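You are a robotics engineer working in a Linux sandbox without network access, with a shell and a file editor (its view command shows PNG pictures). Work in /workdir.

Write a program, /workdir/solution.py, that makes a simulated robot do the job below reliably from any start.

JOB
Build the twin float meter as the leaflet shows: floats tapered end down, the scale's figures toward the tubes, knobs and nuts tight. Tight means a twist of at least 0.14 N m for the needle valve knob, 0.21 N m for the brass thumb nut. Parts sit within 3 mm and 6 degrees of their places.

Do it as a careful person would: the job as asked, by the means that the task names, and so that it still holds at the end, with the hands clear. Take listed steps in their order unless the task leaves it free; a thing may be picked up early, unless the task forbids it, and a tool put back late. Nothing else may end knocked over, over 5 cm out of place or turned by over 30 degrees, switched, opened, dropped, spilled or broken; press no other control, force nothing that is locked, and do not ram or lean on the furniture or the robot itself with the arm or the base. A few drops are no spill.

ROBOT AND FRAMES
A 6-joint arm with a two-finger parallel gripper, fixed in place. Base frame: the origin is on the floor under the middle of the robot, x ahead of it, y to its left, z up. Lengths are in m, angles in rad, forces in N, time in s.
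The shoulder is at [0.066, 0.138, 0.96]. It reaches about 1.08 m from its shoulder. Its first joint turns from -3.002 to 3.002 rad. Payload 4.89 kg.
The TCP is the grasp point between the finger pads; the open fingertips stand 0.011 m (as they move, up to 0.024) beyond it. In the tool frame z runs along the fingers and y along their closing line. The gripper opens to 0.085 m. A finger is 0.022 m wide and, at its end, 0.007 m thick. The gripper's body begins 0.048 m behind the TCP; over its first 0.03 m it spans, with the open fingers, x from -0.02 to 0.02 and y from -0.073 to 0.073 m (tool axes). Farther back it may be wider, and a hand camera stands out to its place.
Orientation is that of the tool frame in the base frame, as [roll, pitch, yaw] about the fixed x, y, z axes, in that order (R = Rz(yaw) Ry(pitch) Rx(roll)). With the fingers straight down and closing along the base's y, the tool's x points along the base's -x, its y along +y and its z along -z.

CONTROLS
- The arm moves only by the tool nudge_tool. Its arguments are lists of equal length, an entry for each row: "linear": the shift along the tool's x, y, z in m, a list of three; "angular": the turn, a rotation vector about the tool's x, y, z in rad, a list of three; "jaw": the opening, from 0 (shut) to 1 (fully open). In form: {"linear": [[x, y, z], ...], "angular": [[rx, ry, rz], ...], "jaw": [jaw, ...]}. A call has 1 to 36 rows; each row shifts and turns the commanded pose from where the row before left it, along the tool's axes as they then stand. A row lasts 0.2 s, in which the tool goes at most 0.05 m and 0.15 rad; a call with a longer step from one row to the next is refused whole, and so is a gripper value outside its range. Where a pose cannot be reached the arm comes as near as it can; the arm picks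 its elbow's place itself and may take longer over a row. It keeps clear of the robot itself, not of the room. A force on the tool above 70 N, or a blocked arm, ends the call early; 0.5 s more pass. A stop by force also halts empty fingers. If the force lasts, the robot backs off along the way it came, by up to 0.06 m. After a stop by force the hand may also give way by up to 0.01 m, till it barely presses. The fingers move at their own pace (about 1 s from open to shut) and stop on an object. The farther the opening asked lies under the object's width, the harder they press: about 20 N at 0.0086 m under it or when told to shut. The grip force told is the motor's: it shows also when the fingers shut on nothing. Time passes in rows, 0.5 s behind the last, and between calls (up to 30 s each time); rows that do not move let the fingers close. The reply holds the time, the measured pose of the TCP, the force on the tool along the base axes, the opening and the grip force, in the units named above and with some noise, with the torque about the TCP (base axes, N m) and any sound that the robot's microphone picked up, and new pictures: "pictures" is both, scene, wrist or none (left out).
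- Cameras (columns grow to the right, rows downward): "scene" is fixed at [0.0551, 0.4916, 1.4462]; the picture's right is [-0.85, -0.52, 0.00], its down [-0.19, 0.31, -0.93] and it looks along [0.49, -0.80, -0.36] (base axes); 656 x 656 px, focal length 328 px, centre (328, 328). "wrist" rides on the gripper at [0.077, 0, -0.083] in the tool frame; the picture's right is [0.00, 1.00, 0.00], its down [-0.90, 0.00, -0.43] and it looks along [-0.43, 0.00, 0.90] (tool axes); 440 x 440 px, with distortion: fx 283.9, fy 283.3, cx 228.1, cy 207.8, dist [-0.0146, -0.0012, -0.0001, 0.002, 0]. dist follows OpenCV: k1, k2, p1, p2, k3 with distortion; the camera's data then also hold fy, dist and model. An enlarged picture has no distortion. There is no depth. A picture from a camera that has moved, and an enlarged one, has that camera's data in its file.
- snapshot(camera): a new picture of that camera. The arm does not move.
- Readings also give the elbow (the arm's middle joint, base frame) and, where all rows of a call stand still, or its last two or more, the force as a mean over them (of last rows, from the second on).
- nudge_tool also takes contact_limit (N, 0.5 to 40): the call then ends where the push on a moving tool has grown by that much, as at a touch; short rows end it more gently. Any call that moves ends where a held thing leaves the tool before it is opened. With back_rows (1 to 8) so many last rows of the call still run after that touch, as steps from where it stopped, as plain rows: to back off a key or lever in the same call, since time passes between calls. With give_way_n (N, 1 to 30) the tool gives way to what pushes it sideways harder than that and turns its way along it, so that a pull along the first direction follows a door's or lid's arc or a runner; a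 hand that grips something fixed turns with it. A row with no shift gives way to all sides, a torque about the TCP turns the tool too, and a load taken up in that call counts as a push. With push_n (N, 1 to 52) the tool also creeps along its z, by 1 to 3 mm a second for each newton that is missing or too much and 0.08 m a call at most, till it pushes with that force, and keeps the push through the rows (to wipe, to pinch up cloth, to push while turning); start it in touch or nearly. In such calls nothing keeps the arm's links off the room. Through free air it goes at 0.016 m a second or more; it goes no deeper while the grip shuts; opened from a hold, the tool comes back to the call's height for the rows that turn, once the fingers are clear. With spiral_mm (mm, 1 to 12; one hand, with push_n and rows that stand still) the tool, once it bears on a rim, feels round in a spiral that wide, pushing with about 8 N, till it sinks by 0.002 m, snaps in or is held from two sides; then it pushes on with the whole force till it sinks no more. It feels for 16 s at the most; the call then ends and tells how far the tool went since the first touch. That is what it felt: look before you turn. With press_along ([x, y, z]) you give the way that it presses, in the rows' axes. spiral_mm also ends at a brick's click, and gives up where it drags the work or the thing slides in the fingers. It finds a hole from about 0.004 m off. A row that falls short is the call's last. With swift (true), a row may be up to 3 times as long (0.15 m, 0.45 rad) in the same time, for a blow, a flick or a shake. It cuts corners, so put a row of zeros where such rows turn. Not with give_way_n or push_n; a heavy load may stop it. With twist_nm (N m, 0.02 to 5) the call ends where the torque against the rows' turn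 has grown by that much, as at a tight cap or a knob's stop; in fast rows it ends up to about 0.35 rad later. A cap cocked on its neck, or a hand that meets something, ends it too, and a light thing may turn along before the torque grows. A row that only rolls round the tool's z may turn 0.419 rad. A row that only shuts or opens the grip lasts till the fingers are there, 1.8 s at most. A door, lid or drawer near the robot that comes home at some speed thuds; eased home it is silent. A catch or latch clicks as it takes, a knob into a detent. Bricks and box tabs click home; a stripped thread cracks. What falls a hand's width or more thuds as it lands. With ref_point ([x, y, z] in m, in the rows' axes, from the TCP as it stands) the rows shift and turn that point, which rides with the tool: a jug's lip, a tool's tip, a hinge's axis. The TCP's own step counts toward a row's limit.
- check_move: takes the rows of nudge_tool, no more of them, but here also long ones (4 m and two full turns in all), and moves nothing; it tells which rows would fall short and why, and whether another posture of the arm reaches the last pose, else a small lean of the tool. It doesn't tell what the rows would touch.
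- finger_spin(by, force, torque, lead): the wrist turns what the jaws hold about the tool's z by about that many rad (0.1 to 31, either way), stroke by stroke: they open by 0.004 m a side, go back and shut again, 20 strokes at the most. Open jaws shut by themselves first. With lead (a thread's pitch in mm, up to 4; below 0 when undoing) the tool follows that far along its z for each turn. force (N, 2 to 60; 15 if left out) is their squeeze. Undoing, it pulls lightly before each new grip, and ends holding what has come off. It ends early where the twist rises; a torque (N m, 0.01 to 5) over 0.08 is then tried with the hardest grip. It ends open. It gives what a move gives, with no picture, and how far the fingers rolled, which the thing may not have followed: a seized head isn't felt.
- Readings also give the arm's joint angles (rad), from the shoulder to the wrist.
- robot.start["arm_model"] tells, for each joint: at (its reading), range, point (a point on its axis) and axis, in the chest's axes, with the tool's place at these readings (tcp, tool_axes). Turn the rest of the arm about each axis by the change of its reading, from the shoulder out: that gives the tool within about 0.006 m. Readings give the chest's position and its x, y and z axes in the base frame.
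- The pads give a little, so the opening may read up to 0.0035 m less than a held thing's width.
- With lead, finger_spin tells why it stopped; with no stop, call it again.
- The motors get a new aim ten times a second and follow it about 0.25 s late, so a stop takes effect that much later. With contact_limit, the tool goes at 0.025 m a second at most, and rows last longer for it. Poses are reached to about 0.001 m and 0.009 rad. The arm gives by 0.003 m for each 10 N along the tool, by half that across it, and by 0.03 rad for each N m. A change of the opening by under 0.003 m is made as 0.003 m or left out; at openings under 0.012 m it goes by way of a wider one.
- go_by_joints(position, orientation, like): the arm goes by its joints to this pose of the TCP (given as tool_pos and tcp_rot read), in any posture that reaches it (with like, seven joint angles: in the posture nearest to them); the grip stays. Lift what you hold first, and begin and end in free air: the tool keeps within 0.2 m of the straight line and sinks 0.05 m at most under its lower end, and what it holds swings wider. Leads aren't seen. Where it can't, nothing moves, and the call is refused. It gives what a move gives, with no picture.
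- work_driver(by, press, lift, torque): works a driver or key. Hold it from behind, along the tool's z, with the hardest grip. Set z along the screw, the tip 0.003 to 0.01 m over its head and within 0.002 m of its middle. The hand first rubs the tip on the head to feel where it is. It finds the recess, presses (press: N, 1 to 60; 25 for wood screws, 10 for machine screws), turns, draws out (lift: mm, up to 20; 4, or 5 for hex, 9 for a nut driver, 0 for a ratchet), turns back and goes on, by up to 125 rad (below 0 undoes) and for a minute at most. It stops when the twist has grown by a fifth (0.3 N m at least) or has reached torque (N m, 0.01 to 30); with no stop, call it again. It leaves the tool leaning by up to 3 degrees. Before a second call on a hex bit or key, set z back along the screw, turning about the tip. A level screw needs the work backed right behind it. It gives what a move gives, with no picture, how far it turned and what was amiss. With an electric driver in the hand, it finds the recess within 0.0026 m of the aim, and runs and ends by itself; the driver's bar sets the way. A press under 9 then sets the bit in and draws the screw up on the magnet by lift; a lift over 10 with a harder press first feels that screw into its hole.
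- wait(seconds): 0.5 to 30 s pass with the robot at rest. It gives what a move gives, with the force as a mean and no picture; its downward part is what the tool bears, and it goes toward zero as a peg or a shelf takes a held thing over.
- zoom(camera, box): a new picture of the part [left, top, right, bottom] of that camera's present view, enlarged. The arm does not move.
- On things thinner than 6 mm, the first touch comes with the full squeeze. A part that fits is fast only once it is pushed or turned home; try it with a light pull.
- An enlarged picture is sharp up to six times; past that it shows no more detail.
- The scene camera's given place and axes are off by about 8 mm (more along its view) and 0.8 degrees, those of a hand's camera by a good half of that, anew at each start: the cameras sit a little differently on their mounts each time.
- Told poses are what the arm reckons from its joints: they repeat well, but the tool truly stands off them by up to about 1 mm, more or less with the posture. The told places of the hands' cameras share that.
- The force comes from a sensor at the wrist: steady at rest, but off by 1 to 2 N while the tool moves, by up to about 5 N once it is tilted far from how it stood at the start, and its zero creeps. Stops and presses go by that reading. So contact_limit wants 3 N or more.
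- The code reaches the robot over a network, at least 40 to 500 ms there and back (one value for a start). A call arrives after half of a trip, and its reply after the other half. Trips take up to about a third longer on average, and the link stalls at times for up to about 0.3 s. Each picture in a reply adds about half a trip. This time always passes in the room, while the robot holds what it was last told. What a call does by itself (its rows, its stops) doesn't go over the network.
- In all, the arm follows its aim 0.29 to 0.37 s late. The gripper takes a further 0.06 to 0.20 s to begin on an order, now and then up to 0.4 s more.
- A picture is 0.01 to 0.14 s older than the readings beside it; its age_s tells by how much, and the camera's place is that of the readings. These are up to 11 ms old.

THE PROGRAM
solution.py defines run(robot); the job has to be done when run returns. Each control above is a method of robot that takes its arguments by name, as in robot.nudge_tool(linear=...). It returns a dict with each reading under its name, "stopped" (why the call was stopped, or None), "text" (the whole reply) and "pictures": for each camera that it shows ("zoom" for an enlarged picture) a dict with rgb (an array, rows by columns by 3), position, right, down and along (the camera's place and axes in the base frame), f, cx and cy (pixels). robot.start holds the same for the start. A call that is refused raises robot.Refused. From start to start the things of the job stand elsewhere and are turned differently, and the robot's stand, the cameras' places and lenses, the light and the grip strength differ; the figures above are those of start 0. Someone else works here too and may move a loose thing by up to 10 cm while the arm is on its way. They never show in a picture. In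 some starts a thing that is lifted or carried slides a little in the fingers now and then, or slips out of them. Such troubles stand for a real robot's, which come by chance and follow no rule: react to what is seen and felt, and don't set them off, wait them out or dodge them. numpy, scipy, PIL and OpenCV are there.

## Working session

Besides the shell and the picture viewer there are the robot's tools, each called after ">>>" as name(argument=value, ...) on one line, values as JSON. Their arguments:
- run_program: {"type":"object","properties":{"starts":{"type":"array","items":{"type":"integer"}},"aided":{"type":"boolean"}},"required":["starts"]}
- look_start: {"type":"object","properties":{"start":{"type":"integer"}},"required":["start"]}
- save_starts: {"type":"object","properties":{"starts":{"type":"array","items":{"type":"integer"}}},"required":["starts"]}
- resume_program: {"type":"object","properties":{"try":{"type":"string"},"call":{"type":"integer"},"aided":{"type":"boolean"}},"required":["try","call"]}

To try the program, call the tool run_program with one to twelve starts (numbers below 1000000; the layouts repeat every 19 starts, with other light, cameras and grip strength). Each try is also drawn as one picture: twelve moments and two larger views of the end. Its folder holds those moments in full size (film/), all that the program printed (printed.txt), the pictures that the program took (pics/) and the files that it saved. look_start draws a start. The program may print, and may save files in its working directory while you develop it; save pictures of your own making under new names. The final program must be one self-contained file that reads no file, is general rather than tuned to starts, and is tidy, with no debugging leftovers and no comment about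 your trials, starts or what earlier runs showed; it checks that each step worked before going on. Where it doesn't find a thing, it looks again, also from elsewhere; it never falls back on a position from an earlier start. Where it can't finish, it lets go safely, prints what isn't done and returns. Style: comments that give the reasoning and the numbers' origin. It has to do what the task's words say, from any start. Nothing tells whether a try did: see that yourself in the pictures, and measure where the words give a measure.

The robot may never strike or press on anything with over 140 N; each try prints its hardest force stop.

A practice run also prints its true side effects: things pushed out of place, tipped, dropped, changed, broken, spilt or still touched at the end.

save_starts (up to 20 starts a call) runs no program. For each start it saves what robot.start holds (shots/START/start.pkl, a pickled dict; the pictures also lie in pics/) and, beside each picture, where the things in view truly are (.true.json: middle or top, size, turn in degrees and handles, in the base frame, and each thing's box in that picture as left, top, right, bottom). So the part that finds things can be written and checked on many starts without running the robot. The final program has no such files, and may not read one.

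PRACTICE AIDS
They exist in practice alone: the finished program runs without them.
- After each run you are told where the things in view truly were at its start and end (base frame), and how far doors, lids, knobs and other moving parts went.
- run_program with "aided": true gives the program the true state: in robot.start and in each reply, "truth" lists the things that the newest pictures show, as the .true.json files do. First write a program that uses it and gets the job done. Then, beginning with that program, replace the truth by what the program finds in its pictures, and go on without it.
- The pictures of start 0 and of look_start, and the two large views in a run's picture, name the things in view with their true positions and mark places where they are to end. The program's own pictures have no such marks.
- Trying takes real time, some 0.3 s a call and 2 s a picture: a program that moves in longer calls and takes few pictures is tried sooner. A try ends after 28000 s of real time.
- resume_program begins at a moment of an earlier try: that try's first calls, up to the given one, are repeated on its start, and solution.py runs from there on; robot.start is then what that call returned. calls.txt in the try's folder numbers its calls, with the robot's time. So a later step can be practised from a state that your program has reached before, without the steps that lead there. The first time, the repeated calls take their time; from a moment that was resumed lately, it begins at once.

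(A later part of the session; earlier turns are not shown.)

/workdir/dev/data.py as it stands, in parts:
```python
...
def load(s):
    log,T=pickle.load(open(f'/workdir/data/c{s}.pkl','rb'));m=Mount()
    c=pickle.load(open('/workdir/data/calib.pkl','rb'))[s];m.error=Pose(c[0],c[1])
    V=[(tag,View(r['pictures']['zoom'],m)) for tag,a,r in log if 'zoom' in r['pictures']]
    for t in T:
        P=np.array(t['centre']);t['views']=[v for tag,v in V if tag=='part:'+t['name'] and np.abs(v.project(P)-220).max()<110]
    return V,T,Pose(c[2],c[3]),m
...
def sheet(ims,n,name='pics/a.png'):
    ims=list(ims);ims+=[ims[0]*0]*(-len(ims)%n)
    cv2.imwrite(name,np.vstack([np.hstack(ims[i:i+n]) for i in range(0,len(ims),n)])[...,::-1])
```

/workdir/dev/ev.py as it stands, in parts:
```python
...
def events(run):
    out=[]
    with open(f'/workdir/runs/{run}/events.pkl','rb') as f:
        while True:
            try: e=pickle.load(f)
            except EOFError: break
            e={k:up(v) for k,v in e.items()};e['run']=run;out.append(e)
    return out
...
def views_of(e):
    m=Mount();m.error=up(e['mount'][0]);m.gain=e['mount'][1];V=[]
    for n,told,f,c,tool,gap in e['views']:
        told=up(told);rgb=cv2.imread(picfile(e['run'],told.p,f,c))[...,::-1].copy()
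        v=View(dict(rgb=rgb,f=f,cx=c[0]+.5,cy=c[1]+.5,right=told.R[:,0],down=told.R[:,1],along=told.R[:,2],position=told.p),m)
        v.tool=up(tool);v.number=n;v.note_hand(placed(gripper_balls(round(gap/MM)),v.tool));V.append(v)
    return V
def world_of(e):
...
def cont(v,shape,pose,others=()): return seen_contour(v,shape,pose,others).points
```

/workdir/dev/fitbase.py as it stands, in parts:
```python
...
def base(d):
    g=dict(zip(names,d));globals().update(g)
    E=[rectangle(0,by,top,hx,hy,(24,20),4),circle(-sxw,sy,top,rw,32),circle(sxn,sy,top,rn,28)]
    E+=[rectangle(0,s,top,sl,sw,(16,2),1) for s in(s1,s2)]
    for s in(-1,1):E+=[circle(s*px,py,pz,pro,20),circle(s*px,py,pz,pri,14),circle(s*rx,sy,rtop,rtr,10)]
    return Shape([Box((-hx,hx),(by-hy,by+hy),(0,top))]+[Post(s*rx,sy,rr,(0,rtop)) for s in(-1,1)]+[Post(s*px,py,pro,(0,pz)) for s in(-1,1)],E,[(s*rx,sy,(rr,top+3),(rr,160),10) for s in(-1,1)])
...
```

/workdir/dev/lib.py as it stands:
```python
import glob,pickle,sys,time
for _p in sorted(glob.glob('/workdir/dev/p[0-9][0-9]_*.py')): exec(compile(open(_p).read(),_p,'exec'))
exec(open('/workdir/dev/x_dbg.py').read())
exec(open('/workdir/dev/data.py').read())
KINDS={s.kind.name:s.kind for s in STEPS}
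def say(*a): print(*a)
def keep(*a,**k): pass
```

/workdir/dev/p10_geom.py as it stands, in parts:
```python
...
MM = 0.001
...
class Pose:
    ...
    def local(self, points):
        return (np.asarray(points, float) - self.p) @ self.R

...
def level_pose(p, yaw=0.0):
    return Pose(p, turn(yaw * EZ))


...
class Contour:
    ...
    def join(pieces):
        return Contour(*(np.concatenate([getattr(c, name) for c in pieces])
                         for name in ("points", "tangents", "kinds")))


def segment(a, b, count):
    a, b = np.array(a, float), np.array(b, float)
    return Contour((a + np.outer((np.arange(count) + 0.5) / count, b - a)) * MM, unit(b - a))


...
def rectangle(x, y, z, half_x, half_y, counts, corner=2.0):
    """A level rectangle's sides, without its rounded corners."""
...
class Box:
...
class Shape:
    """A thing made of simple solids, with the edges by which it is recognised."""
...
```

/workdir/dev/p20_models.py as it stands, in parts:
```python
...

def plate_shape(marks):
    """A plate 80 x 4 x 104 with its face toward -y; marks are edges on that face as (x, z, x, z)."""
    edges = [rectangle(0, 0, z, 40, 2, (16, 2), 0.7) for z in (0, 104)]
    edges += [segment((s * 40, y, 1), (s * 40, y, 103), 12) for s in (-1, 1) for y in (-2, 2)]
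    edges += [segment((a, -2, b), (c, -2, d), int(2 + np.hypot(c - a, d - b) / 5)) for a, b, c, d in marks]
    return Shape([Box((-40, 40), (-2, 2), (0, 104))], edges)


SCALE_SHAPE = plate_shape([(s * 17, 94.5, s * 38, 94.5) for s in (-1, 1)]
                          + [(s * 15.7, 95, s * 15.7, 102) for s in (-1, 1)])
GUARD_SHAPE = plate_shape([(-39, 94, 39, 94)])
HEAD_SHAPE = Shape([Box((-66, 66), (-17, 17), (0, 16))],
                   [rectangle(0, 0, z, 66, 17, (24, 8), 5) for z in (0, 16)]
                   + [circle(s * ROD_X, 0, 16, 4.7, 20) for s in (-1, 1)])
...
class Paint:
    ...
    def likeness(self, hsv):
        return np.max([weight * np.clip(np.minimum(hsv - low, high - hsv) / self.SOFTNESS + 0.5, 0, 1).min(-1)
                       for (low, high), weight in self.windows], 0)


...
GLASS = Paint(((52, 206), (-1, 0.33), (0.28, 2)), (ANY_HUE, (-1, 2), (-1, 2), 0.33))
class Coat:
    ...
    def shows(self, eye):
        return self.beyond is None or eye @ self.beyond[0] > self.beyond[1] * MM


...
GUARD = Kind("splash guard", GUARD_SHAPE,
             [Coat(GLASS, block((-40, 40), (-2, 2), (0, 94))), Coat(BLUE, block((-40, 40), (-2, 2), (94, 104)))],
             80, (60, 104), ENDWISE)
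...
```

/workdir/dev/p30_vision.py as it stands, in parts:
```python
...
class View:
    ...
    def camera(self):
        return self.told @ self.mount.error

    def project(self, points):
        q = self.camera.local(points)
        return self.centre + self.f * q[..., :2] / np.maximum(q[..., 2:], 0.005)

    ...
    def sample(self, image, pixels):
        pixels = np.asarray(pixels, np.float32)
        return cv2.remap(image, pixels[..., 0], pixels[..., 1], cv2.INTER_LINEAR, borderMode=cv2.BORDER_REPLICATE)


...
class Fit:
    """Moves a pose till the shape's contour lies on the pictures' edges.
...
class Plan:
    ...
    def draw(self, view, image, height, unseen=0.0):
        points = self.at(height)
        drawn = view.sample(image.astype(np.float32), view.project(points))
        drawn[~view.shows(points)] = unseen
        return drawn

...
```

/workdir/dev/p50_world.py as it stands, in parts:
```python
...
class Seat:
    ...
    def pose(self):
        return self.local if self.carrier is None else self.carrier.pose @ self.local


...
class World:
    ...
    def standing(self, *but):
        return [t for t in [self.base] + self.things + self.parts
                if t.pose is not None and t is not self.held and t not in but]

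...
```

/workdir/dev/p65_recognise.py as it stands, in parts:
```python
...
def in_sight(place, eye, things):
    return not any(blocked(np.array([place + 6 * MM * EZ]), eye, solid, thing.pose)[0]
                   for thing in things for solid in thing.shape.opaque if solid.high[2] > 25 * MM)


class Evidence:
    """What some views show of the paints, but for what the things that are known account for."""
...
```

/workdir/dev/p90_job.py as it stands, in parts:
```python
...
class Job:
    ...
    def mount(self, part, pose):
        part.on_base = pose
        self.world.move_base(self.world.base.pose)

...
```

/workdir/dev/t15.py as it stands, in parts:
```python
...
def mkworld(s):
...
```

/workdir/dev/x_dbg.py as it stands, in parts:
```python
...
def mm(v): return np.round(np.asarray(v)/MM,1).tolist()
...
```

View /workdir/pics/a.png

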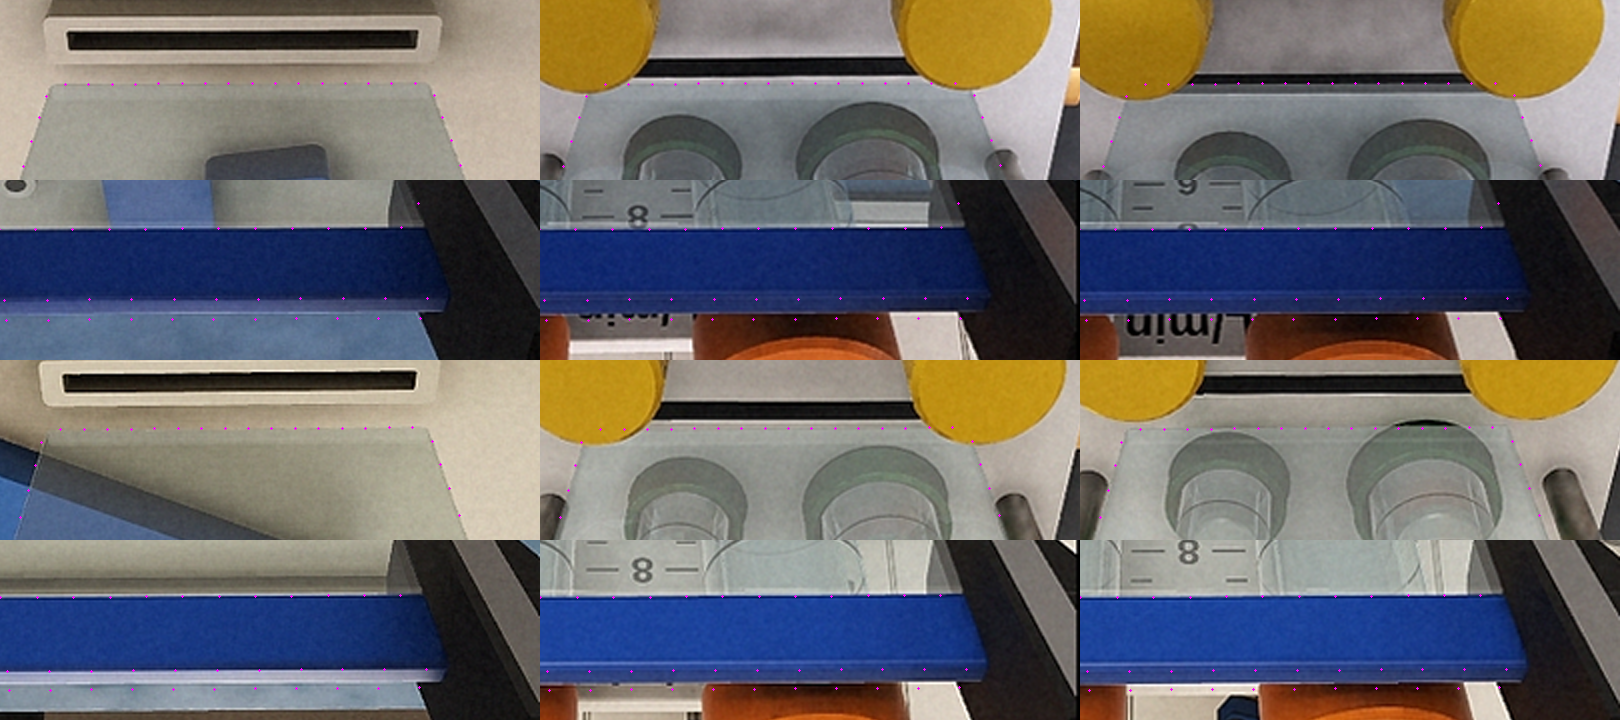

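```bash
cd /workdir; python3 - <<'EOF'
import json,glob
for s in range(19):
    fs=glob.glob(f'shots/{s}/pics/*scene*.true.json')
    T=json.load(open(fs[0]));T=T if isinstance(T,list) else T.get('things',T)
    o=[]
    for t in T:
        if any(k in t['name'] for k in('guard','scale','frame','base')): o.append(f"{t['name'][:6]} {t['size']} yaw {t['yaw']} tilt {t['tilt']}")
    print(s,' | '.join(o))
EOF
```

```text
0 scale  [0.08, 0.004, 0.104] yaw -134.0 tilt 0 | splash [0.08, 0.004, 0.104] yaw -134.0 tilt 0
1 scale  [0.08, 0.004, 0.104] yaw -137.0 tilt 0 | splash [0.08, 0.004, 0.104] yaw -137.0 tilt 0 | float  [0.18, 0.136, 0.184] yaw -135.0 tilt 0
2 scale  [0.08, 0.004, 0.104] yaw -135.0 tilt 0 | splash [0.08, 0.004, 0.104] yaw -135.0 tilt 0 | float  [0.18, 0.136, 0.184] yaw -135.0 tilt 0
3 scale  [0.08, 0.004, 0.104] yaw -135.0 tilt 0 | splash [0.08, 0.004, 0.104] yaw -135.0 tilt 0
4 scale  [0.08, 0.004, 0.104] yaw -143.0 tilt 0 | splash [0.08, 0.004, 0.104] yaw -143.0 tilt 0
5 scale  [0.08, 0.004, 0.104] yaw -131.0 tilt 0 | splash [0.08, 0.004, 0.104] yaw -131.0 tilt 0 | float  [0.18, 0.136, 0.184] yaw -135.0 tilt 0 | frame  [0.25, 0.26, 0.02] yaw -131.0 tilt 0
6 scale  [0.08, 0.004, 0.104] yaw -129.0 tilt 0 | splash [0.08, 0.004, 0.104] yaw -129.0 tilt 0
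7 scale  [0.08, 0.004, 0.104] yaw -136.0 tilt 0 | splash [0.08, 0.004, 0.104] yaw -136.0 tilt 0 | frame  [0.25, 0.26, 0.02] yaw -136.0 tilt 0
8 scale  [0.08, 0.004, 0.104] yaw -164.0 tilt 0 | splash [0.08, 0.004, 0.104] yaw -164.0 tilt 0 | float  [0.18, 0.136, 0.184] yaw -180.0 tilt 0
9 scale  [0.08, 0.004, 0.104] yaw -136.0 tilt 0 | splash [0.08, 0.004, 0.104] yaw -136.0 tilt 0
10 scale  [0.08, 0.004, 0.104] yaw -139.0 tilt 0 | splash [0.08, 0.004, 0.104] yaw -139.0 tilt 0 | float  [0.18, 0.136, 0.184] yaw -135.0 tilt 0 | frame  [0.25, 0.26, 0.02] yaw -139.0 tilt 0
11 scale  [0.08, 0.004, 0.104] yaw -138.0 tilt 0 | splash [0.08, 0.004, 0.104] yaw -138.0 tilt 0 | frame  [0.25, 0.26, 0.02] yaw -138.0 tilt 0
12 scale  [0.08, 0.004, 0.104] yaw -128.0 tilt 0 | splash [0.08, 0.004, 0.104] yaw -128.0 tilt 0 | float  [0.18, 0.136, 0.184] yaw -135.0 tilt 0
13 scale  [0.08, 0.004, 0.104] yaw -135.0 tilt 0 | splash [0.08, 0.004, 0.104] yaw -135.0 tilt 0 | frame  [0.25, 0.26, 0.02] yaw -135.0 tilt 0 | float  [0.18, 0.136, 0.184] yaw -135.0 tilt 0
14 scale  [0.08, 0.004, 0.104] yaw -140.0 tilt 0 | splash [0.08, 0.004, 0.104] yaw -140.0 tilt 0 | float  [0.18, 0.136, 0.184] yaw -135.0 tilt 0
15 scale  [0.08, 0.004, 0.104] yaw -129.0 tilt 0 | splash [0.08, 0.004, 0.104] yaw -129.0 tilt 0
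16 scale  [0.08, 0.004, 0.104] yaw -138.0 tilt 0 | splash [0.08, 0.004, 0.104] yaw -138.0 tilt 0 | float  [0.18, 0.136, 0.184] yaw -135.0 tilt 0
17 scale  [0.08, 0.004, 0.104] yaw -138.0 tilt 0 | splash [0.08, 0.004, 0.104] yaw -138.0 tilt 0
18 scale  [0.08, 0.004, 0.104] yaw -135.0 tilt 0 | splash [0.08, 0.004, 0.104] yaw -135.0 tilt 0 | float  [0.18, 0.136, 0.184] yaw -135.0 tilt 0
```

```bash
cd /workdir; cat > dev/v2.py <<'EOF'
exec(open('/workdir/dev/ev.py').read())
ims=[]
for run in ('013_start0','013_start13'):
  for part,shape in (('splash guard',GUARD_SHAPE),('scale plate',SCALE_SHAPE)):
    E=[e for e in events(run) if e['tag'] in('inhand','hover') and e['part']==part]
    e=E[0];v=views_of(e)[0];w=world_of(e)
    f=Fit([v],shape,e['pose'],(4,3,2,1.5,1,1),(0,0,1e3,1e4,1e4,0),search=4)
    ims.append(draw(v,[cont(v,shape,f.pose)],6,(f.pose((0.034,0,0.099)),200)))
    e=E[1];v=views_of(e)[0]
    ims.append(draw(v,[cont(v,shape,e['fit'])],6,(e['fit']((0.034,0,0.0)),200)))
sheet(ims,4)
EOF
OMP_NUM_THREADS=1 python3 dev/v2.py
```

```text
(no output)
```

View /workdir/pics/a.png

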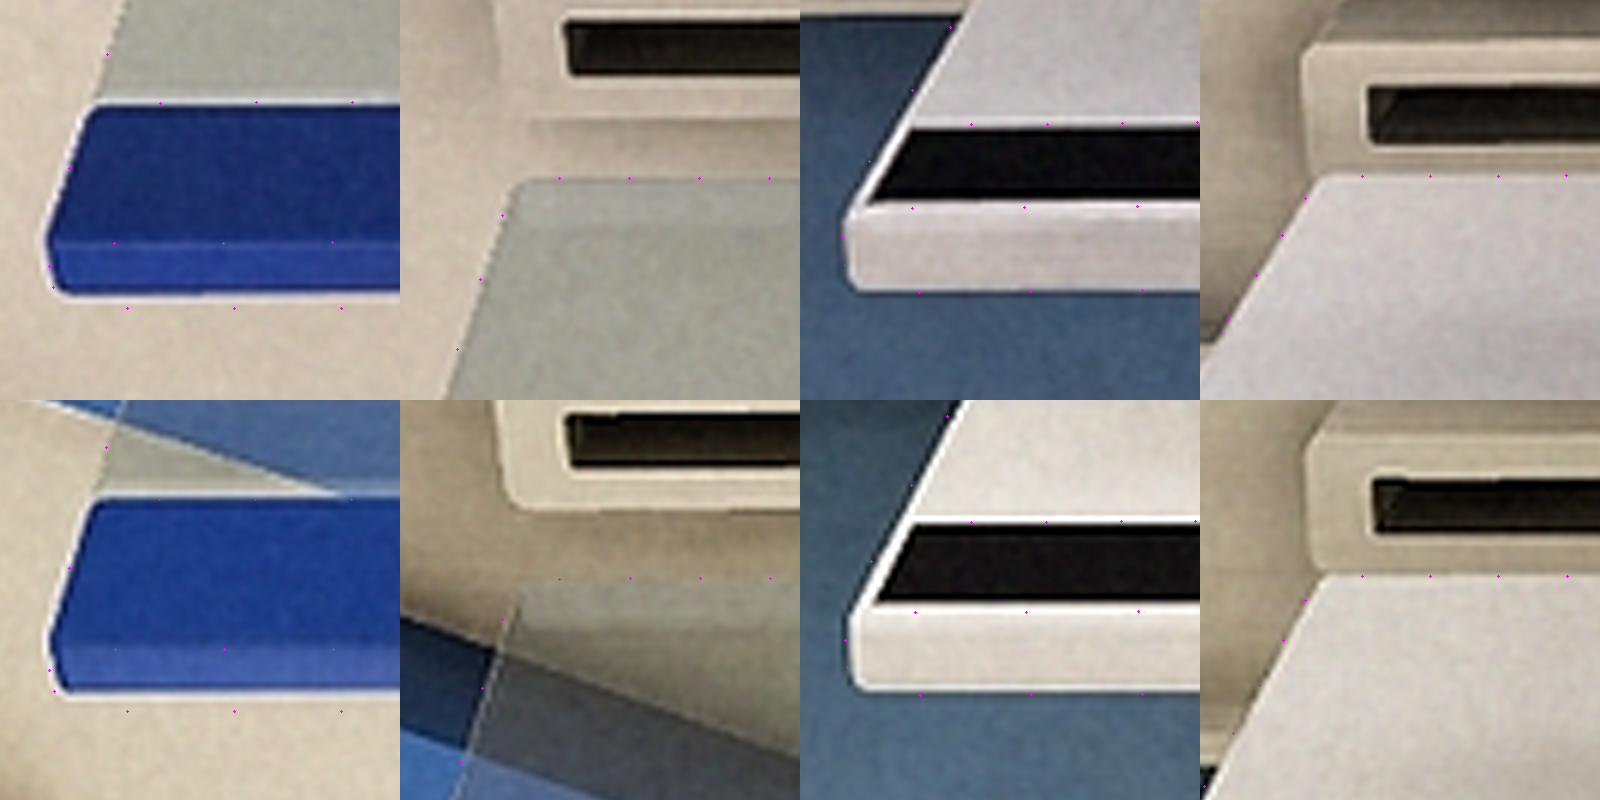

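```bash
cd /workdir; cat > dev/v3.py <<'EOF'
exec(open('/workdir/dev/ev.py').read())
D=[]
for s in (0,2,4,5,9,13,16,18):
    V,T,P,m=load(s)
    t=[t for t in T if t['name']=='splash guard'][0]
    if t['tilt']<1 and len(t['views'])>1: D.append((t['views'],level_pose([*t['centre'][:2],t['foot_top_z'][0]],np.radians(t['yaw']))))
H=[]
for run in ('013_start0','013_start13','013_start3'):
    E=[e for e in events(run) if e['tag'] in('inhand','hover') and e['part']=='splash guard']
    H+=[(views_of(E[0]),E[0]['pose']),(views_of(E[1]),E[1]['fit'])]
print(len(D),[len(d[0]) for d in D])
def mk(zs,hy,zt,both):
    edges=[rectangle(0,0,0,40,2,(16,2),0.7),rectangle(0,0,zt,40,hy,(16,2),0.7)]
    edges += [segment((s * 40, y, 1), (s * 40, y, 103), 12) for s in (-1, 1) for y in (-2, 2)]
    edges += [segment((-39,y,zs),(39,y,zs),17) for y in (-2,2)]
    return Shape([Box((-40, 40), (-2, 2), (0, 104))], edges)
for zs in (93,94,95):
  for hy in (1.3,1.6,2):
    o=[]
    for zt in (104,):
        sh=mk(zs,hy,zt,True)
        a=[Fit(v,sh,p,(4,3,2,1.5,1,1,.8),(0,0,1e3,1e4,1e4,0),search=4).support for v,p in D]
        b=[Fit(v,sh,p,(4,3,2,1.5,1,1,.8),(0,0,8,1e4,1e4,0),search=4).support for v,p in H]
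        o.append((round(np.mean(a),3),np.round(b,2).tolist(),round(np.mean(b),3)))
    print(zs,hy,o,flush=True)
EOF
OMP_NUM_THREADS=1 python3 dev/v3.py
```

```text
6 [2, 2, 2, 2, 2, 2]
93 1.3 [(np.float64(0.421), [0.4, 0.54, 0.41, 0.64, 0.32, 0.6], np.float64(0.485))]
93 1.6 [(np.float64(0.43), [0.43, 0.59, 0.43, 0.61, 0.43, 0.69], np.float64(0.529))]
93 2 [(np.float64(0.415), [0.34, 0.53, 0.38, 0.6, 0.25, 0.54], np.float64(0.439))]
94 1.3 [(np.float64(0.525), [0.49, 0.57, 0.42, 0.63, 0.54, 0.63], np.float64(0.545))]
94 1.6 [(np.float64(0.462), [0.37, 0.64, 0.5, 0.64, 0.54, 0.66], np.float64(0.558))]
94 2 [(np.float64(0.441), [0.5, 0.65, 0.53, 0.73, 0.54, 0.64], np.float64(0.598))]
95 1.3 [(np.float64(0.488), [0.45, 0.44, 0.49, 0.57, 0.57, 0.51], np.float64(0.503))]
95 1.6 [(np.float64(0.536), [0.6, 0.36, 0.38, 0.5, 0.52, 0.51], np.float64(0.479))]
95 2 [(np.float64(0.526), [0.41, 0.34, 0.31, 0.4, 0.38, 0.4], np.float64(0.371))]
```

```bash
cd /workdir; python3 - <<'EOF'
s=open('dev/v3.py').read()
s=s[:s.index('def mk')]+'''
def mk(zs,t,hy,zt):
    edges=[rectangle(0,0,0,40,t,(16,2),0.7),rectangle(0,0,zt,40,hy,(16,2),0.7)]
    edges += [segment((s * 40, y, 1), (s * 40, y, 103), 12) for s in (-1, 1) for y in (-t, t)]
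    edges += [segment((-39,y,zs),(39,y,zs),17) for y in (-t,t)]
    return Shape([Box((-40, 40), (-min(t,hy), min(t,hy)), (0, zt))], edges)
for zs in (94,94.4,94.8):
  for t,hy in ((1.5,1.5),(1.75,1.75),(1.75,1.5),(2,1.7)):
    sh=mk(zs,t,hy,104)
    a=[Fit(v,sh,p,(4,3,2,1.5,1,1,.8),(0,0,1e3,1e4,1e4,0),search=4).support for v,p in D]
    b=[Fit(v,sh,p,(4,3,2,1.5,1,1,.8),(0,0,8,1e4,1e4,0),search=4).support for v,p in H]
    print(zs,t,hy,round(np.mean(a),3),np.round(b,2).tolist(),round(np.mean(b),3),flush=True)
'''
open('dev/v3.py','w').write(s)
EOF
OMP_NUM_THREADS=1 python3 dev/v3.py
```

```text
6 [2, 2, 2, 2, 2, 2]
94 1.5 1.5 0.521 [0.66, 0.69, 0.58, 0.84, 0.58, 0.77] 0.685
94 1.75 1.75 0.534 [0.52, 0.65, 0.54, 0.7, 0.67, 0.68] 0.626
94 1.75 1.5 0.514 [0.53, 0.7, 0.56, 0.77, 0.43, 0.78] 0.628
94 2 1.7 0.463 [0.39, 0.64, 0.53, 0.65, 0.47, 0.66] 0.558
94.4 1.5 1.5 0.537 [0.68, 0.61, 0.5, 0.68, 0.6, 0.6] 0.612
94.4 1.75 1.75 0.579 [0.62, 0.58, 0.43, 0.62, 0.66, 0.64] 0.591
94.4 1.75 1.5 0.537 [0.64, 0.62, 0.53, 0.76, 0.52, 0.68] 0.623
94.4 2 1.7 0.501 [0.5, 0.62, 0.49, 0.68, 0.58, 0.69] 0.593
94.8 1.5 1.5 0.505 [0.53, 0.46, 0.41, 0.58, 0.52, 0.51] 0.502
94.8 1.75 1.75 0.607 [0.59, 0.41, 0.35, 0.49, 0.45, 0.48] 0.462
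94.8 1.75 1.5 0.513 [0.59, 0.44, 0.43, 0.61, 0.57, 0.55] 0.533
94.8 2 1.7 0.542 [0.6, 0.41, 0.36, 0.51, 0.52, 0.54] 0.49
```

```bash
cd /workdir; cat > dev/v3.py <<'EOF'
exec(open('/workdir/dev/ev.py').read())
def data(name):
  D=[]
  for s in (0,2,4,5,9,13,16,18):
    V,T,P,m=load(s)
    t=[t for t in T if t['name']==name][0]
    if t['tilt']<1 and len(t['views'])>1: D.append((t['views'],level_pose([*t['centre'][:2],t['foot_top_z'][0]],np.radians(t['yaw']))))
  H=[]
  for run in ('013_start0','013_start13','013_start3','013_start10'):
    E=[e for e in events(run) if e['tag'] in('inhand',) and e['part']==name]
    H+=[(views_of(e),e['fit']) for e in E[:1 if 'guard' in name else 2]]
  return D,H
def mk(t,marks):
    edges = [rectangle(0, 0, z, 40, t, (16, 2), 0.7) for z in (0, 104)]
    edges += [segment((s * 40, y, 1), (s * 40, y, 103), 12) for s in (-1, 1) for y in (-t, t)]
    edges += [segment((a, -t, b), (c, -t, d), int(2 + np.hypot(c - a, d - b) / 5)) for a, b, c, d in marks]
    return Shape([Box((-40, 40), (-t, t), (0, 104))], edges)
def ev(sh,D,H):
    a=[Fit(v,sh,p,(4,3,2,1.5,1,1,.8),(0,0,1e3,1e4,1e4,0),search=4).support for v,p in D]
    b=[Fit(v,sh,p,(2,1.5,1,1,.8,.6),(0,0,2,5,5,5)).support for v,p in H]
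    return round(np.mean(a),3),np.round(b,2).tolist(),round(np.mean(b),3)
D,H=data('scale plate')
for t in (1.5,1.75,2):
  for z in (94,94.5,95):
    print('scale',t,z,ev(mk(t,[(s * 17, z, s * 38, z) for s in (-1, 1)]+ [(s * 15.7, 95, s * 15.7, 102) for s in (-1, 1)]),D,H),flush=True)
D,H=data('splash guard')
for t in (1.4,1.5,1.6,1.7):
  for z in (94,94.2): print('guard',t,z,ev(mk(t,[(-39,z,39,z)]),D,H),flush=True)
EOF
OMP_NUM_THREADS=1 python3 dev/v3.py
```

```text
scale 1.5 94 (np.float64(0.448), [0.76, 0.45, 0.84, 0.52, 0.77, 0.39, 0.82, 0.55], np.float64(0.634))
scale 1.5 94.5 (np.float64(0.435), [0.69, 0.37, 0.78, 0.42, 0.72, 0.33, 0.73, 0.46], np.float64(0.562))
scale 1.5 95 (np.float64(0.422), [0.66, 0.37, 0.78, 0.43, 0.71, 0.34, 0.72, 0.37], np.float64(0.548))
scale 1.75 94 (np.float64(0.483), [0.89, 0.6, 0.75, 0.48, 0.72, 0.49, 0.71, 0.42], np.float64(0.634))
scale 1.75 94.5 (np.float64(0.498), [0.85, 0.51, 0.71, 0.46, 0.75, 0.46, 0.75, 0.43], np.float64(0.615))
scale 1.75 95 (np.float64(0.457), [0.77, 0.32, 0.63, 0.4, 0.66, 0.34, 0.65, 0.37], np.float64(0.516))
scale 2 94 (np.float64(0.44), [0.63, 0.42, 0.56, 0.37, 0.67, 0.42, 0.52, 0.35], np.float64(0.491))
scale 2 94.5 (np.float64(0.471), [0.67, 0.47, 0.6, 0.4, 0.7, 0.47, 0.53, 0.35], np.float64(0.524))
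scale 2 95 (np.float64(0.523), [0.76, 0.54, 0.67, 0.5, 0.77, 0.54, 0.64, 0.44], np.float64(0.606))
guard 1.4 94 (np.float64(0.501), [0.73, 0.87, 0.76], np.float64(0.783))
guard 1.4 94.2 (np.float64(0.514), [0.71, 0.8, 0.67], np.float64(0.726))
guard 1.5 94 (np.float64(0.521), [0.7, 0.84, 0.79], np.float64(0.779))
guard 1.5 94.2 (np.float64(0.533), [0.68, 0.81, 0.69], np.float64(0.728))
guard 1.6 94 (np.float64(0.54), [0.7, 0.77, 0.79], np.float64(0.754))
guard 1.6 94.2 (np.float64(0.56), [0.66, 0.77, 0.72], np.float64(0.715))
guard 1.7 94 (np.float64(0.539), [0.68, 0.72, 0.73], np.float64(0.711))
guard 1.7 94.2 (np.float64(0.566), [0.66, 0.7, 0.71], np.float64(0.691))
```

```bash
cd /workdir; python3 - <<'EOF'
s=open('dev/p20_models.py').read()
old=s[s.index('def plate_shape'):s.index('HEAD_SHAPE =')]
new='''def plate_shape(marks):
    """A plate 80 x 104 with its face toward -y; marks are edges on that face as (x, z, x, z)."""
    half = 1.6  # it is nearly 4 mm thick, but its edges are rounded
    edges = [rectangle(0, 0, z, 40, half, (16, 2), 0.7) for z in (0, 104)]
    edges += [segment((s * 40, y, 1), (s * 40, y, 103), 12) for s in (-1, 1) for y in (-half, half)]
    edges += [segment((a, -half, b), (c, -half, d), int(2 + np.hypot(c - a, d - b) / 5)) for a, b, c, d in marks]
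    return Shape([Box((-40, 40), (-half, half), (0, 104))], edges)


SCALE_SHAPE = plate_shape([(s * 17, 94, s * 38, 94) for s in (-1, 1)]
                          + [(s * 15.7, 95, s * 15.7, 102) for s in (-1, 1)])
GUARD_SHAPE = plate_shape([(-39, 94, 39, 94)])
'''
open('dev/p20_models.py','w').write(s.replace(old,new))
EOF
sed -n 1,52p runs/013_start10/log.txt | cut -c1-210 | grep -n -i "guard\|head\|MISSING"; cat > dev/v4.py <<'EOF'
exec(open('/workdir/dev/ev.py').read())
E=[e for e in events('013_start10') if e['tag']=='inspect' and 'splash guard' in e['kinds']]
ims=[]
for e in E:
    V=views_of(e);w=world_of(e);ev=Evidence(V,w.standing())
    print(e['n'],mm(w.base.pose.local(e['place'])),[(bool(v.shows(e['place'],6)),in_sight(e['place'],v.camera.p,ev.known)) for v in V])
    if len(ims)<8: ims+=[draw(v,[e['place'][None]]) for v in V[:2]]
sheet(ims,4)
EOF
OMP_NUM_THREADS=1 python3 dev/v4.py
```

```text
9:    65   46 guesses splash guard 10 [(np.float64(1.52), [0.281, -0.08, 0.012]), (np.float64(1.49), [0.281, -0.08, 0.012]), (np.float64(1.49), [0.281, -0.08, 0.012]), (np.float64(1.47), [0.281, -0.08, 0.012]), (
10:    79   50 inspect 2 ['head block q1.56 c0.82 s0.00 e0.74 n209 at [281.0, -80.0, 12.0] tilt 0']
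12:    85   54 guesses splash guard 50 [(np.float64(0.87), [0.269, 0.015, 0.056])]
47:   214  102 MISSING splash guard
48:   214  102 found head block [-0.1, 1.3, 0.0] 0 0 
50 [281.0, -80.0, 12.0] [(True, True), (True, True)]
54 [269.4, 14.9, 56.0] [(True, True), (True, True)]
283 [269.4, 14.8, 56.0] [(True, True), (True, True)]
287 [275.3, 30.9, 56.0] [(True, True), (True, True)]
291 [293.0, 70.2, 16.1] [(True, False), (True, False)]
427 [269.7, 15.0, 56.0] [(True, True), (True, True)]
431 [273.4, 41.9, 27.2] [(True, True), (True, True)]
435 [258.2, 31.1, 56.0] [(True, True), (True, True)]
439 [290.4, 47.3, 23.3] [(True, True), (True, True)]
513 [269.7, 15.4, 56.0] [(True, True), (True, True)]
```

View /workdir/pics/a.png

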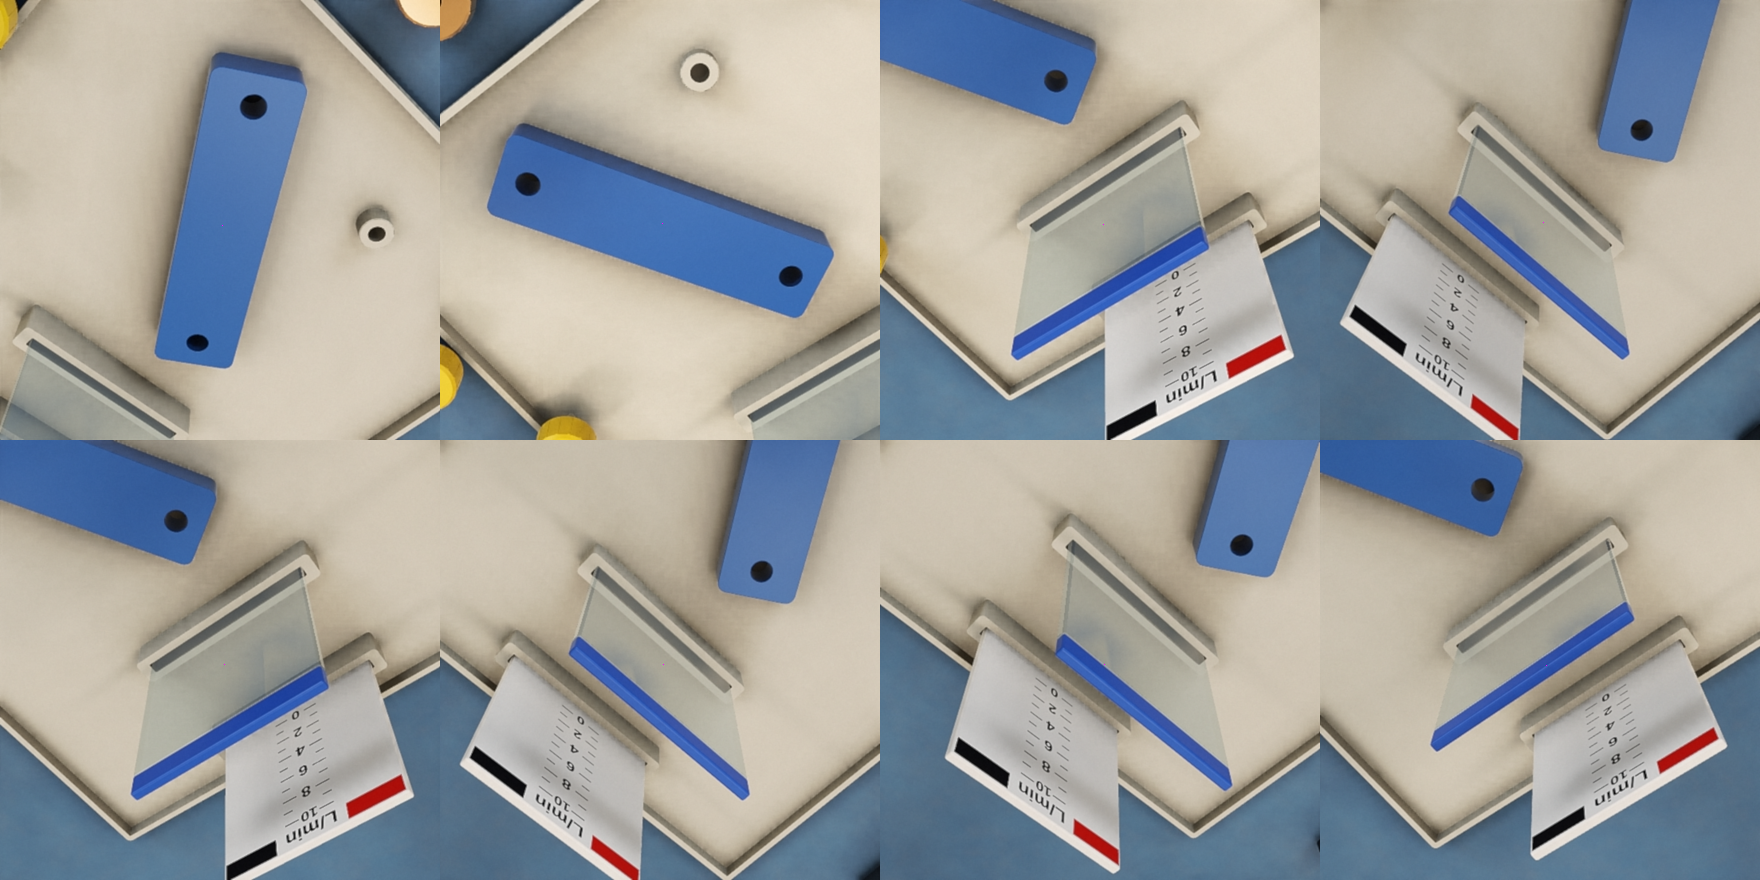

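```bash
cd /workdir; sed -n 1,30p dev/t15.py; cat > dev/v5.py <<'EOF'
exec(open('/workdir/dev/ev.py').read())
def med(v,pts):
    v.likeness(GLASS);return np.median(v.sample(v.hsv,v.project(pts)[None])[0],0).round(2)
for run in ('013_start0','013_start13','013_start3','013_start10'):
  for e in [e for e in events(run) if e['tag']=='inspect' and 'splash guard' in e['kinds']][:2]:
    w=world_of(e);h=[s for s in w.holders if GUARD in s.kinds][1].pose
    if np.linalg.norm(h((0,0,.052))-e['place'])>0.01: continue
    for v in views_of(e):
        g=h(np.array([(x,0,z) for x in np.arange(-30,31,5) for z in np.arange(25,50,5)])*MM);t=h(np.array([(x,y,0) for x in np.arange(-30,31,5) for y in (-15,-20,-25)])*MM)
        print(run,v.mount.gain.round(2),'glass',med(v,g),'tray',med(v,t))
EOF
OMP_NUM_THREADS=1 python3 dev/v5.py
```

```text
exec(open('dev/lib.py').read())
KINDS={k.name:k for k in (KNOB,WIDE_BUSH,NARROW_BUSH,WIDE_TUBE,NARROW_TUBE,WIDE_FLOAT,NARROW_FLOAT,WIDE_STOP,NARROW_STOP,SCALE,GUARD,HEAD,NUT)}
def mkworld(s):
    V,T,P,m=load(s)
    log,_=pickle.load(open(f'/workdir/data/c{s}.pkl','rb'))
    for tag,a,r in log:
        if 'zoom' in r['pictures']:
            v=[v for t,v in V if v.rgb.shape==r['pictures']['zoom']['rgb'].shape and np.array_equal(v.rgb[:3],r['pictures']['zoom']['rgb'][:3])][0]
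            v.note_hand(placed(gripper_balls(85),Pose(a['tool_pos'],Rotation.from_euler('xyz',a['tcp_rot']).as_matrix())))
    vs=[v for t,v in V if t in('obl','top')]
    f=np.concatenate([v.rgb[::4,::4].reshape(-1,3) for v in vs]).astype(float)+1
    b=(f[:,2]>1.3*f[:,0])&(f[:,1]>1.15*f[:,0])&(f[:,2]>40)
    m.gain=BENCH_BLUE*255/np.median(f[b],0)
    w=World.__new__(World);w.bench_height=0.74;w.held=None;w.parts=[];w.holders=[];w.base=Thing("base",BASE,P,BASE_COATS)
    v=View(log[0][2]['pictures']['wrist'],m);f=v.rgb.astype(np.float32)+1
    pl=Plan(P([0,0.15,0]),0.4,4*MM)
    light=np.clip((f.min(2)/np.percentile(f.min(2),95)-0.5)*3,0,1)
    r=pl.find(pl.draw(v,light,0.74,0.3),[(-235,235,-20,25,-1),(-210,210,0,25,1)],P.yaw+np.arange(-.3,.31,.03))
    w.things=[Thing('leaflet',LEAFLET,level_pose((r[1],r[2],0.74),r[3]),LEAFLET_COATS)]
    for t in T:
        if 'tray' in t['name']: w.things.append(Thing(t['name'],TUBE_TRAY if 'tube' in t['name'] else FRAME_TRAY,level_pose([*t['centre'][:2],0.74],np.radians(t['yaw']))))
        if t['name'] in('scale plate','splash guard'): w.things.append(Part(KINDS[t['name']],level_pose([*t['centre'][:2],t['foot_top_z'][0]],np.radians(t['yaw']))))
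    return w,V,T,P,vs
if __name__=='__main__':
  for s in map(int,sys.argv[1:]):
    w,V,T,P,vs=mkworld(s);t0=time.time()
    plan=Plan(P([0,0.05,0]),0.6,3*MM);loc=P.local(np.dstack([plan.places,plan.places[...,0]*0+.74]))
    allowed=(np.abs(loc[...,0])<0.53)&(loc[...,1]>-0.25)&(loc[...,1]<0.37)
    ev=Evidence(vs,w.standing())
    for kind in KINDS.values():
013_start0 [0.88 0.89 0.85] glass [52.7   0.13  0.5 ] tray [38.8   0.2   0.59]
013_start0 [0.88 0.89 0.85] glass [49.89  0.12  0.54] tray [38.75  0.2   0.59]
013_start13 [0.87 0.89 0.93] glass [54.61  0.07  0.54] tray [37.27  0.18  0.58]
013_start13 [0.87 0.89 0.93] glass [53.15  0.07  0.56] tray [37.05  0.18  0.6 ]
013_start3 [0.94 0.94 0.93] glass [54.7   0.14  0.55] tray [40.84  0.21  0.65]
013_start3 [0.94 0.94 0.93] glass [50.7   0.16  0.55] tray [40.59  0.25  0.56]
013_start10 [0.84 0.82 0.83] glass [43.87  0.09  0.54] tray [33.05  0.2   0.62]
013_start10 [0.84 0.82 0.83] glass [38.9   0.1   0.53] tray [32.9   0.19  0.58]
```

```bash
cd /workdir; cat dev/p75_fixtures.py; cat dev/t16.py; cat > dev/v5.py <<'EOF'
__name__='x';exec(open('/workdir/dev/t15.py').read())
def hsv(c): h=cv2.cvtColor(np.float32(c).reshape(-1,1,3)/255,cv2.COLOR_RGB2HSV)[:,0];h[:,0]=(h[:,0]+60)%360-60;return h
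def px(v,pts):
    pts=pts[v.shows(pts)];return v.sample(cv2.GaussianBlur(v.rgb.astype(np.float32),(0,0),1.2),v.project(pts)[None])[0] if len(pts) else np.zeros((0,3))
for s in range(19):
    w,V,T,P,vs=mkworld(s);g=vs[0].mount.gain
    fl=np.array([(x,y,4) for x in range(-110,111,10) for y in range(-110,20,10)])*MM
    tr=np.concatenate([px(v,t.pose(fl)) for t in w.things if 'tray' in t.name for v in vs])
    m=np.median(tr,0)*g;ref=np.array([1,0.929,0.8]);g2=g*ref/m*m.mean()/ref.mean()
    gd=[t for t in w.things if t.name=='splash guard'][0];tv=[t for t in T if t['name']=='splash guard'][0]['views']
    gl=np.concatenate([px(v,gd.pose(np.array([(x,0,z) for x in np.arange(-30,31,3) for z in np.arange(22,40,3)])*MM)) for v in tv]+[np.zeros((1,3))])
    near=np.concatenate([px(v,gd.pose(np.array([(x,y,0) for x in np.arange(-40,41,3) for y in np.arange(-22,-10,3)])*MM)) for v in tv]+[np.zeros((1,3))])
    q=lambda c,k=0:np.percentile(hsv(c*g2)[:,k],(5,50,95)).round(2*k).tolist()
    print(s,hsv(m)[0].round(2),(g2/g).round(3),'tray',q(tr),'near',q(near),q(near,1),'glass',q(gl),q(gl,1),flush=True)
EOF
OMP_NUM_THREADS=1 python3 dev/v5.py
```

```text
# ------------------------------------------------------ the bench's fixtures

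def bench_blue(rgb):
    red, green, blue = np.moveaxis(rgb + 1.0, -1, 0)
    return (blue > 1.3 * red) & (green > 1.15 * red) & (blue > 40)


def lightness(view, dark):
    """From 0 for pixels that are coloured or darker than a share of white, to 1 for white ones."""
    least = view.rgb.min(2)
    return np.clip((least / np.percentile(least, 95) - dark) / (0.85 - dark), 0, 1)


def bench_outline(views):
    """The corners of the blue bench top, as far as the views show it."""
    plan = Plan((0, 0), 1.3, 5 * MM)
    blue = np.max([plan.draw(view, bench_blue(view.rgb), BENCH_HEIGHT) for view in views], 0) > 0.5
    count, labels, stats, _ = cv2.connectedComponentsWithStats(blue.astype(np.uint8))
    if count < 2:
        raise Trouble("the bench isn't in the pictures")
    return cv2.convexHull(plan.places[labels == 1 + stats[1:, cv2.CC_STAT_AREA].argmax()].astype(np.float32))


def find_bench(picture):
    """The bench's frame from the scene camera: in its middle, with y away from the robot."""
    middle, (wide, deep), degrees = cv2.minAreaRect(bench_outline([View(picture, Mount())]))
    back = np.radians(degrees + 90 * (wide > deep))
    back += np.pi * (heading(back)[:2] @ middle < 0)
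    return level_pose((*middle, BENCH_HEIGHT), back - np.pi / 2)


# Seen from above: the base is a light block with two dark slots on a dark plate, a tray a light
# square on the dark bench, and the leaflet's foot a light bar with the bench before it.
BASE_PATTERN = [(-80, 80, -68, 58, -1), (-66, 66, -60, 44, 1)] + [
    (-40, 40, y - 2.5, y + 2.5, -3) for y in (FRONT_SLOT, BACK_SLOT)]
TRAY_PATTERN = [(-145, 145, -150, 150, -1), (-125, 125, -130, 130, 1), (-105, 105, -110, 110, 0)]
LEAFLET_PATTERN = [(-235, 235, -20, 25, -1), (-210, 210, 0, 25, 1)]
LEVEL = (0, 0, 1e3, 1e5, 1e5, 0)  # the stiffness for a thing that stands on a known floor


def match_pattern(view, light, pattern, height, near, reach, turn_reach):
    """The pose within reach (m, rad) of another at which a pattern fits a picture best."""
    size = np.abs([r[:4] for r in pattern]).max() * MM
    plan = Plan(near.p, reach + 1.2 * size, (reach + size) / 100)
    yaws = near.yaw + np.arange(-turn_reach, turn_reach + 0.01, plan.cell / size)
    _, x, y, yaw = plan.find(plan.draw(view, light, BENCH_HEIGHT + height * MM, 0.3), pattern, yaws)
    return level_pose((x, y, BENCH_HEIGHT), yaw)


def spot_base(view, near, reach, turn_reach, others=()):
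    """The base's fit to one picture. Its height is left free, as the camera may be off its told place."""
    pose = match_pattern(view, lightness(view, 0), BASE_PATTERN, BLOCK_TOP, near, reach, turn_reach)
    rough = Fit([view], BASE, pose, (5, 4, 4, 3, 3, 2), (0, 0, 0.2, 100, 100, 0), others)
    return Fit([view], BASE, rough.pose, (2, 2, 1.5, 1.5, 1, 1, 1), others=others)


def calibrate(mount, fits):
    """Finds the camera's error on its mount that makes all fits of the base agree; gives the base's pose."""
    seen = []
    for fit in fits:
        points = seen_contour(fit.views[0], BASE, fit.pose).points
        seen.append((fit.views[0], fit.pose.local(points), fit.views[0].project(points)))

    def misses(x):
        mount.error = Pose(x[:3], turn(x[3:6]))
        base = level_pose((x[6], x[7], BENCH_HEIGHT), x[8])
        return np.concatenate([(view.project(base(points)) - pixels).ravel() for view, points, pixels in seen])

    best = least_squares(misses, np.r_[np.zeros(6), fits[0].pose.p[:2], fits[0].pose.yaw], x_scale=0.01).x
    misses(best)
    return level_pose((best[6], best[7], BENCH_HEIGHT), best[8])


def spot_leaflet(view, base):
    return match_pattern(view, lightness(view, 0.5), LEAFLET_PATTERN, 0, base @ Pose((0, 0.15, 0)), 0.15, 0.3)


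def spot_trays(overview, views, base):
    """The trays to both sides of the base; their holders tell which is which."""
    fits = []
    for side in (-1, 1):
        pose = match_pattern(overview, lightness(overview, 0.3), TRAY_PATTERN, TRAY_RIM,
                             base @ Pose((side * 0.27, -0.05, 0)), 0.1, 0.6)
        near = [view for view in views if view.shows(pose(box_corners(TUBE_TRAY))).any()]
        fits.append([Fit(near, shape, pose, (8, 6, 4, 3, 2, 1.5, 1.5), LEVEL) for shape in (TUBE_TRAY, FRAME_TRAY)])
    (left_tube, left_frame), (right_tube, right_frame) = fits
    return max((left_tube, right_frame), (right_tube, left_frame), key=lambda pair: pair[0].support + pair[1].support)
import sys;__name__='x';exec(open('dev/t15.py').read())
# close views only
for s in map(int,sys.argv[1:]):
    w,V,T,P,vs=mkworld(s)
    for t in T:
        if t['name'] not in KINDS: continue
        kind=KINDS[t['name']]
        if kind in(SCALE,GUARD): continue
        oth=[Part(KINDS[u['name']],level_pose([*u['centre'][:2],u['foot_top_z'][0]])) for u in T if u is not t and 'sight' in u['name'] and 'sight' in t['name']];ev=Evidence(t['views'],w.standing()+oth);p=np.r_[np.array(t['centre'][:2])+np.random.normal(0,.003,2),0.75]
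        if 'tube' in kind.name and 'bush' not in kind.name: p[2]=0.79
        t0=time.time();f=recognise(w,ev,kind,p);t0=time.time()-t0
        if f is None: print(s,kind.name,'NONE BAD');continue
        e=np.linalg.norm(f.middle-t['centre'])/MM;tl=np.degrees(angle(f.pose.axis,EZ))
        o=kind.name.replace('wide','X').replace('narrow','wide').replace('X','narrow');g=recognise(w,ev,KINDS[o],p) if o!=kind.name else None
        print(f"{s} {kind.name:18s} n{len(t['views'])} t{t0:.1f} e{e:.1f} tilt {tl:.0f}/{t['tilt']} c{f.cover:.2f} s{f.spill:.2f} e{f.support:.2f} q{f.quality:.2f}"+(' BAD' if e>3 or abs(tl-t['tilt'])>9 else ''),g and f'other {g.quality:.2f}')
0 [36.95  0.18  0.75] [1.008 1.006 0.984] tray [37.0, 41.0, 216.0] near [37.0, 39.0, 41.0] [0.21, 0.23, 0.27] glass [43.0, 50.0, 54.0] [0.13, 0.15, 0.17]
1 [40.46  0.17  0.76] [1.018 1.    0.979] tray [36.0, 39.0, 217.0] near [37.0, 38.0, 39.0] [0.22, 0.23, 0.25] glass [45.0, 48.0, 58.0] [0.09, 0.16, 0.18]
2 [37.44  0.14  0.73] [1.031 1.009 0.954] tray [36.0, 39.0, 215.0] near [36.0, 38.0, 40.0] [0.21, 0.26, 0.29] glass [38.0, 42.0, 47.0] [0.15, 0.18, 0.21]
3 [38.31  0.18  0.78] [1.008 1.003 0.988] tray [36.0, 40.0, 217.0] near [37.0, 39.0, 41.0] [0.22, 0.25, 0.28] glass [40.0, 44.0, 49.0] [0.14, 0.18, 0.22]
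4 [40.09  0.17  0.77] [1.016 1.001 0.979] tray [36.0, 40.0, 130.0] near [216.0, 217.0, 217.0] [0.63, 0.65, 0.66] glass [54.0, 56.0, 59.0] [0.11, 0.12, 0.13]
5 [37.66  0.19  0.78] [1.006 1.004 0.989] tray [38.0, 41.0, 217.0] near [38.0, 40.0, 41.0] [0.23, 0.25, 0.27] glass [45.0, 49.0, 53.0] [0.14, 0.16, 0.18]
6 [42.72  0.08  0.67] [1.06  1.009 0.925] tray [37.0, 39.0, 213.0] near [38.0, 39.0, 41.0] [0.22, 0.24, 0.26] glass [46.0, 48.0, 50.0] [0.18, 0.18, 0.19]
7 [36.24  0.18  0.77] [1.006 1.007 0.985] tray [37.0, 41.0, 216.0] near [39.0, 41.0, 43.0] [0.21, 0.22, 0.24] glass [47.0, 52.0, 56.0] [0.13, 0.15, 0.17]
8 [38.08  0.18  0.78] [1.012 1.004 0.981] tray [37.0, 39.0, 216.0] near [35.0, 38.0, 217.0] [0.22, 0.25, 0.61] glass [45.0, 83.0, 223.0] [0.07, 0.16, 0.54]
9 [30.74  0.19  0.81] [0.995 1.019 0.984] tray [37.0, 42.0, 215.0] near [41.0, 42.0, 43.0] [0.23, 0.24, 0.26] glass [60.0, 63.0, 70.0] [0.1, 0.11, 0.11]
10 [29.9   0.14  0.71] [1.022 1.021 0.951] tray [38.0, 40.0, 213.0] near [38.0, 40.0, 41.0] [0.22, 0.25, 0.27] glass [48.0, 51.0, 53.0] [0.14, 0.16, 0.17]
11 [39.22  0.18  0.77] [1.008 1.001 0.989] tray [35.0, 39.0, 217.0] near [36.0, 37.0, 39.0] [0.21, 0.23, 0.24] glass [49.0, 52.0, 56.0] [0.13, 0.14, 0.15]
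12 [40.35  0.17  0.75] [1.019 1.001 0.977] tray [37.0, 40.0, 215.0] near [38.0, 39.0, 215.0] [0.22, 0.24, 0.69] glass [57.0, 60.0, 72.0] [0.1, 0.13, 0.14]
13 [41.01  0.13  0.69] [1.036 1.004 0.953] tray [36.0, 39.0, 214.0] near [35.0, 38.0, 40.0] [0.21, 0.26, 0.28] glass [44.0, 47.0, 52.0] [0.1, 0.14, 0.15]
14 [42.34  0.15  0.74] [1.03  1.    0.965] tray [36.0, 39.0, 217.0] near [36.0, 37.0, 39.0] [0.22, 0.23, 0.25] glass [46.0, 50.0, 53.0] [0.14, 0.15, 0.18]
15 [39.84  0.15  0.73] [1.025 1.004 0.966] tray [37.0, 39.0, 214.0] near [39.0, 40.0, 40.0] [0.2, 0.23, 0.24] glass [43.0, 47.0, 50.0] [0.12, 0.14, 0.16]
16 [39.41  0.18  0.76] [1.01  1.001 0.987] tray [38.0, 41.0, 217.0] near [38.0, 39.0, 40.0] [0.21, 0.22, 0.25] glass [43.0, 49.0, 52.0] [0.13, 0.15, 0.19]
17 [34.51  0.18  0.78] [1.006 1.011 0.979] tray [37.0, 38.0, 215.0] near [37.0, 38.0, 40.0] [0.22, 0.23, 0.25] glass [42.0, 47.0, 50.0] [0.16, 0.17, 0.22]
18 [33.76  0.2   0.77] [0.994 1.012 0.994] tray [38.0, 40.0, 216.0] near [38.0, 39.0, 40.0] [0.22, 0.22, 0.23] glass [43.0, 51.0, 54.0] [0.15, 0.16, 0.2]
```

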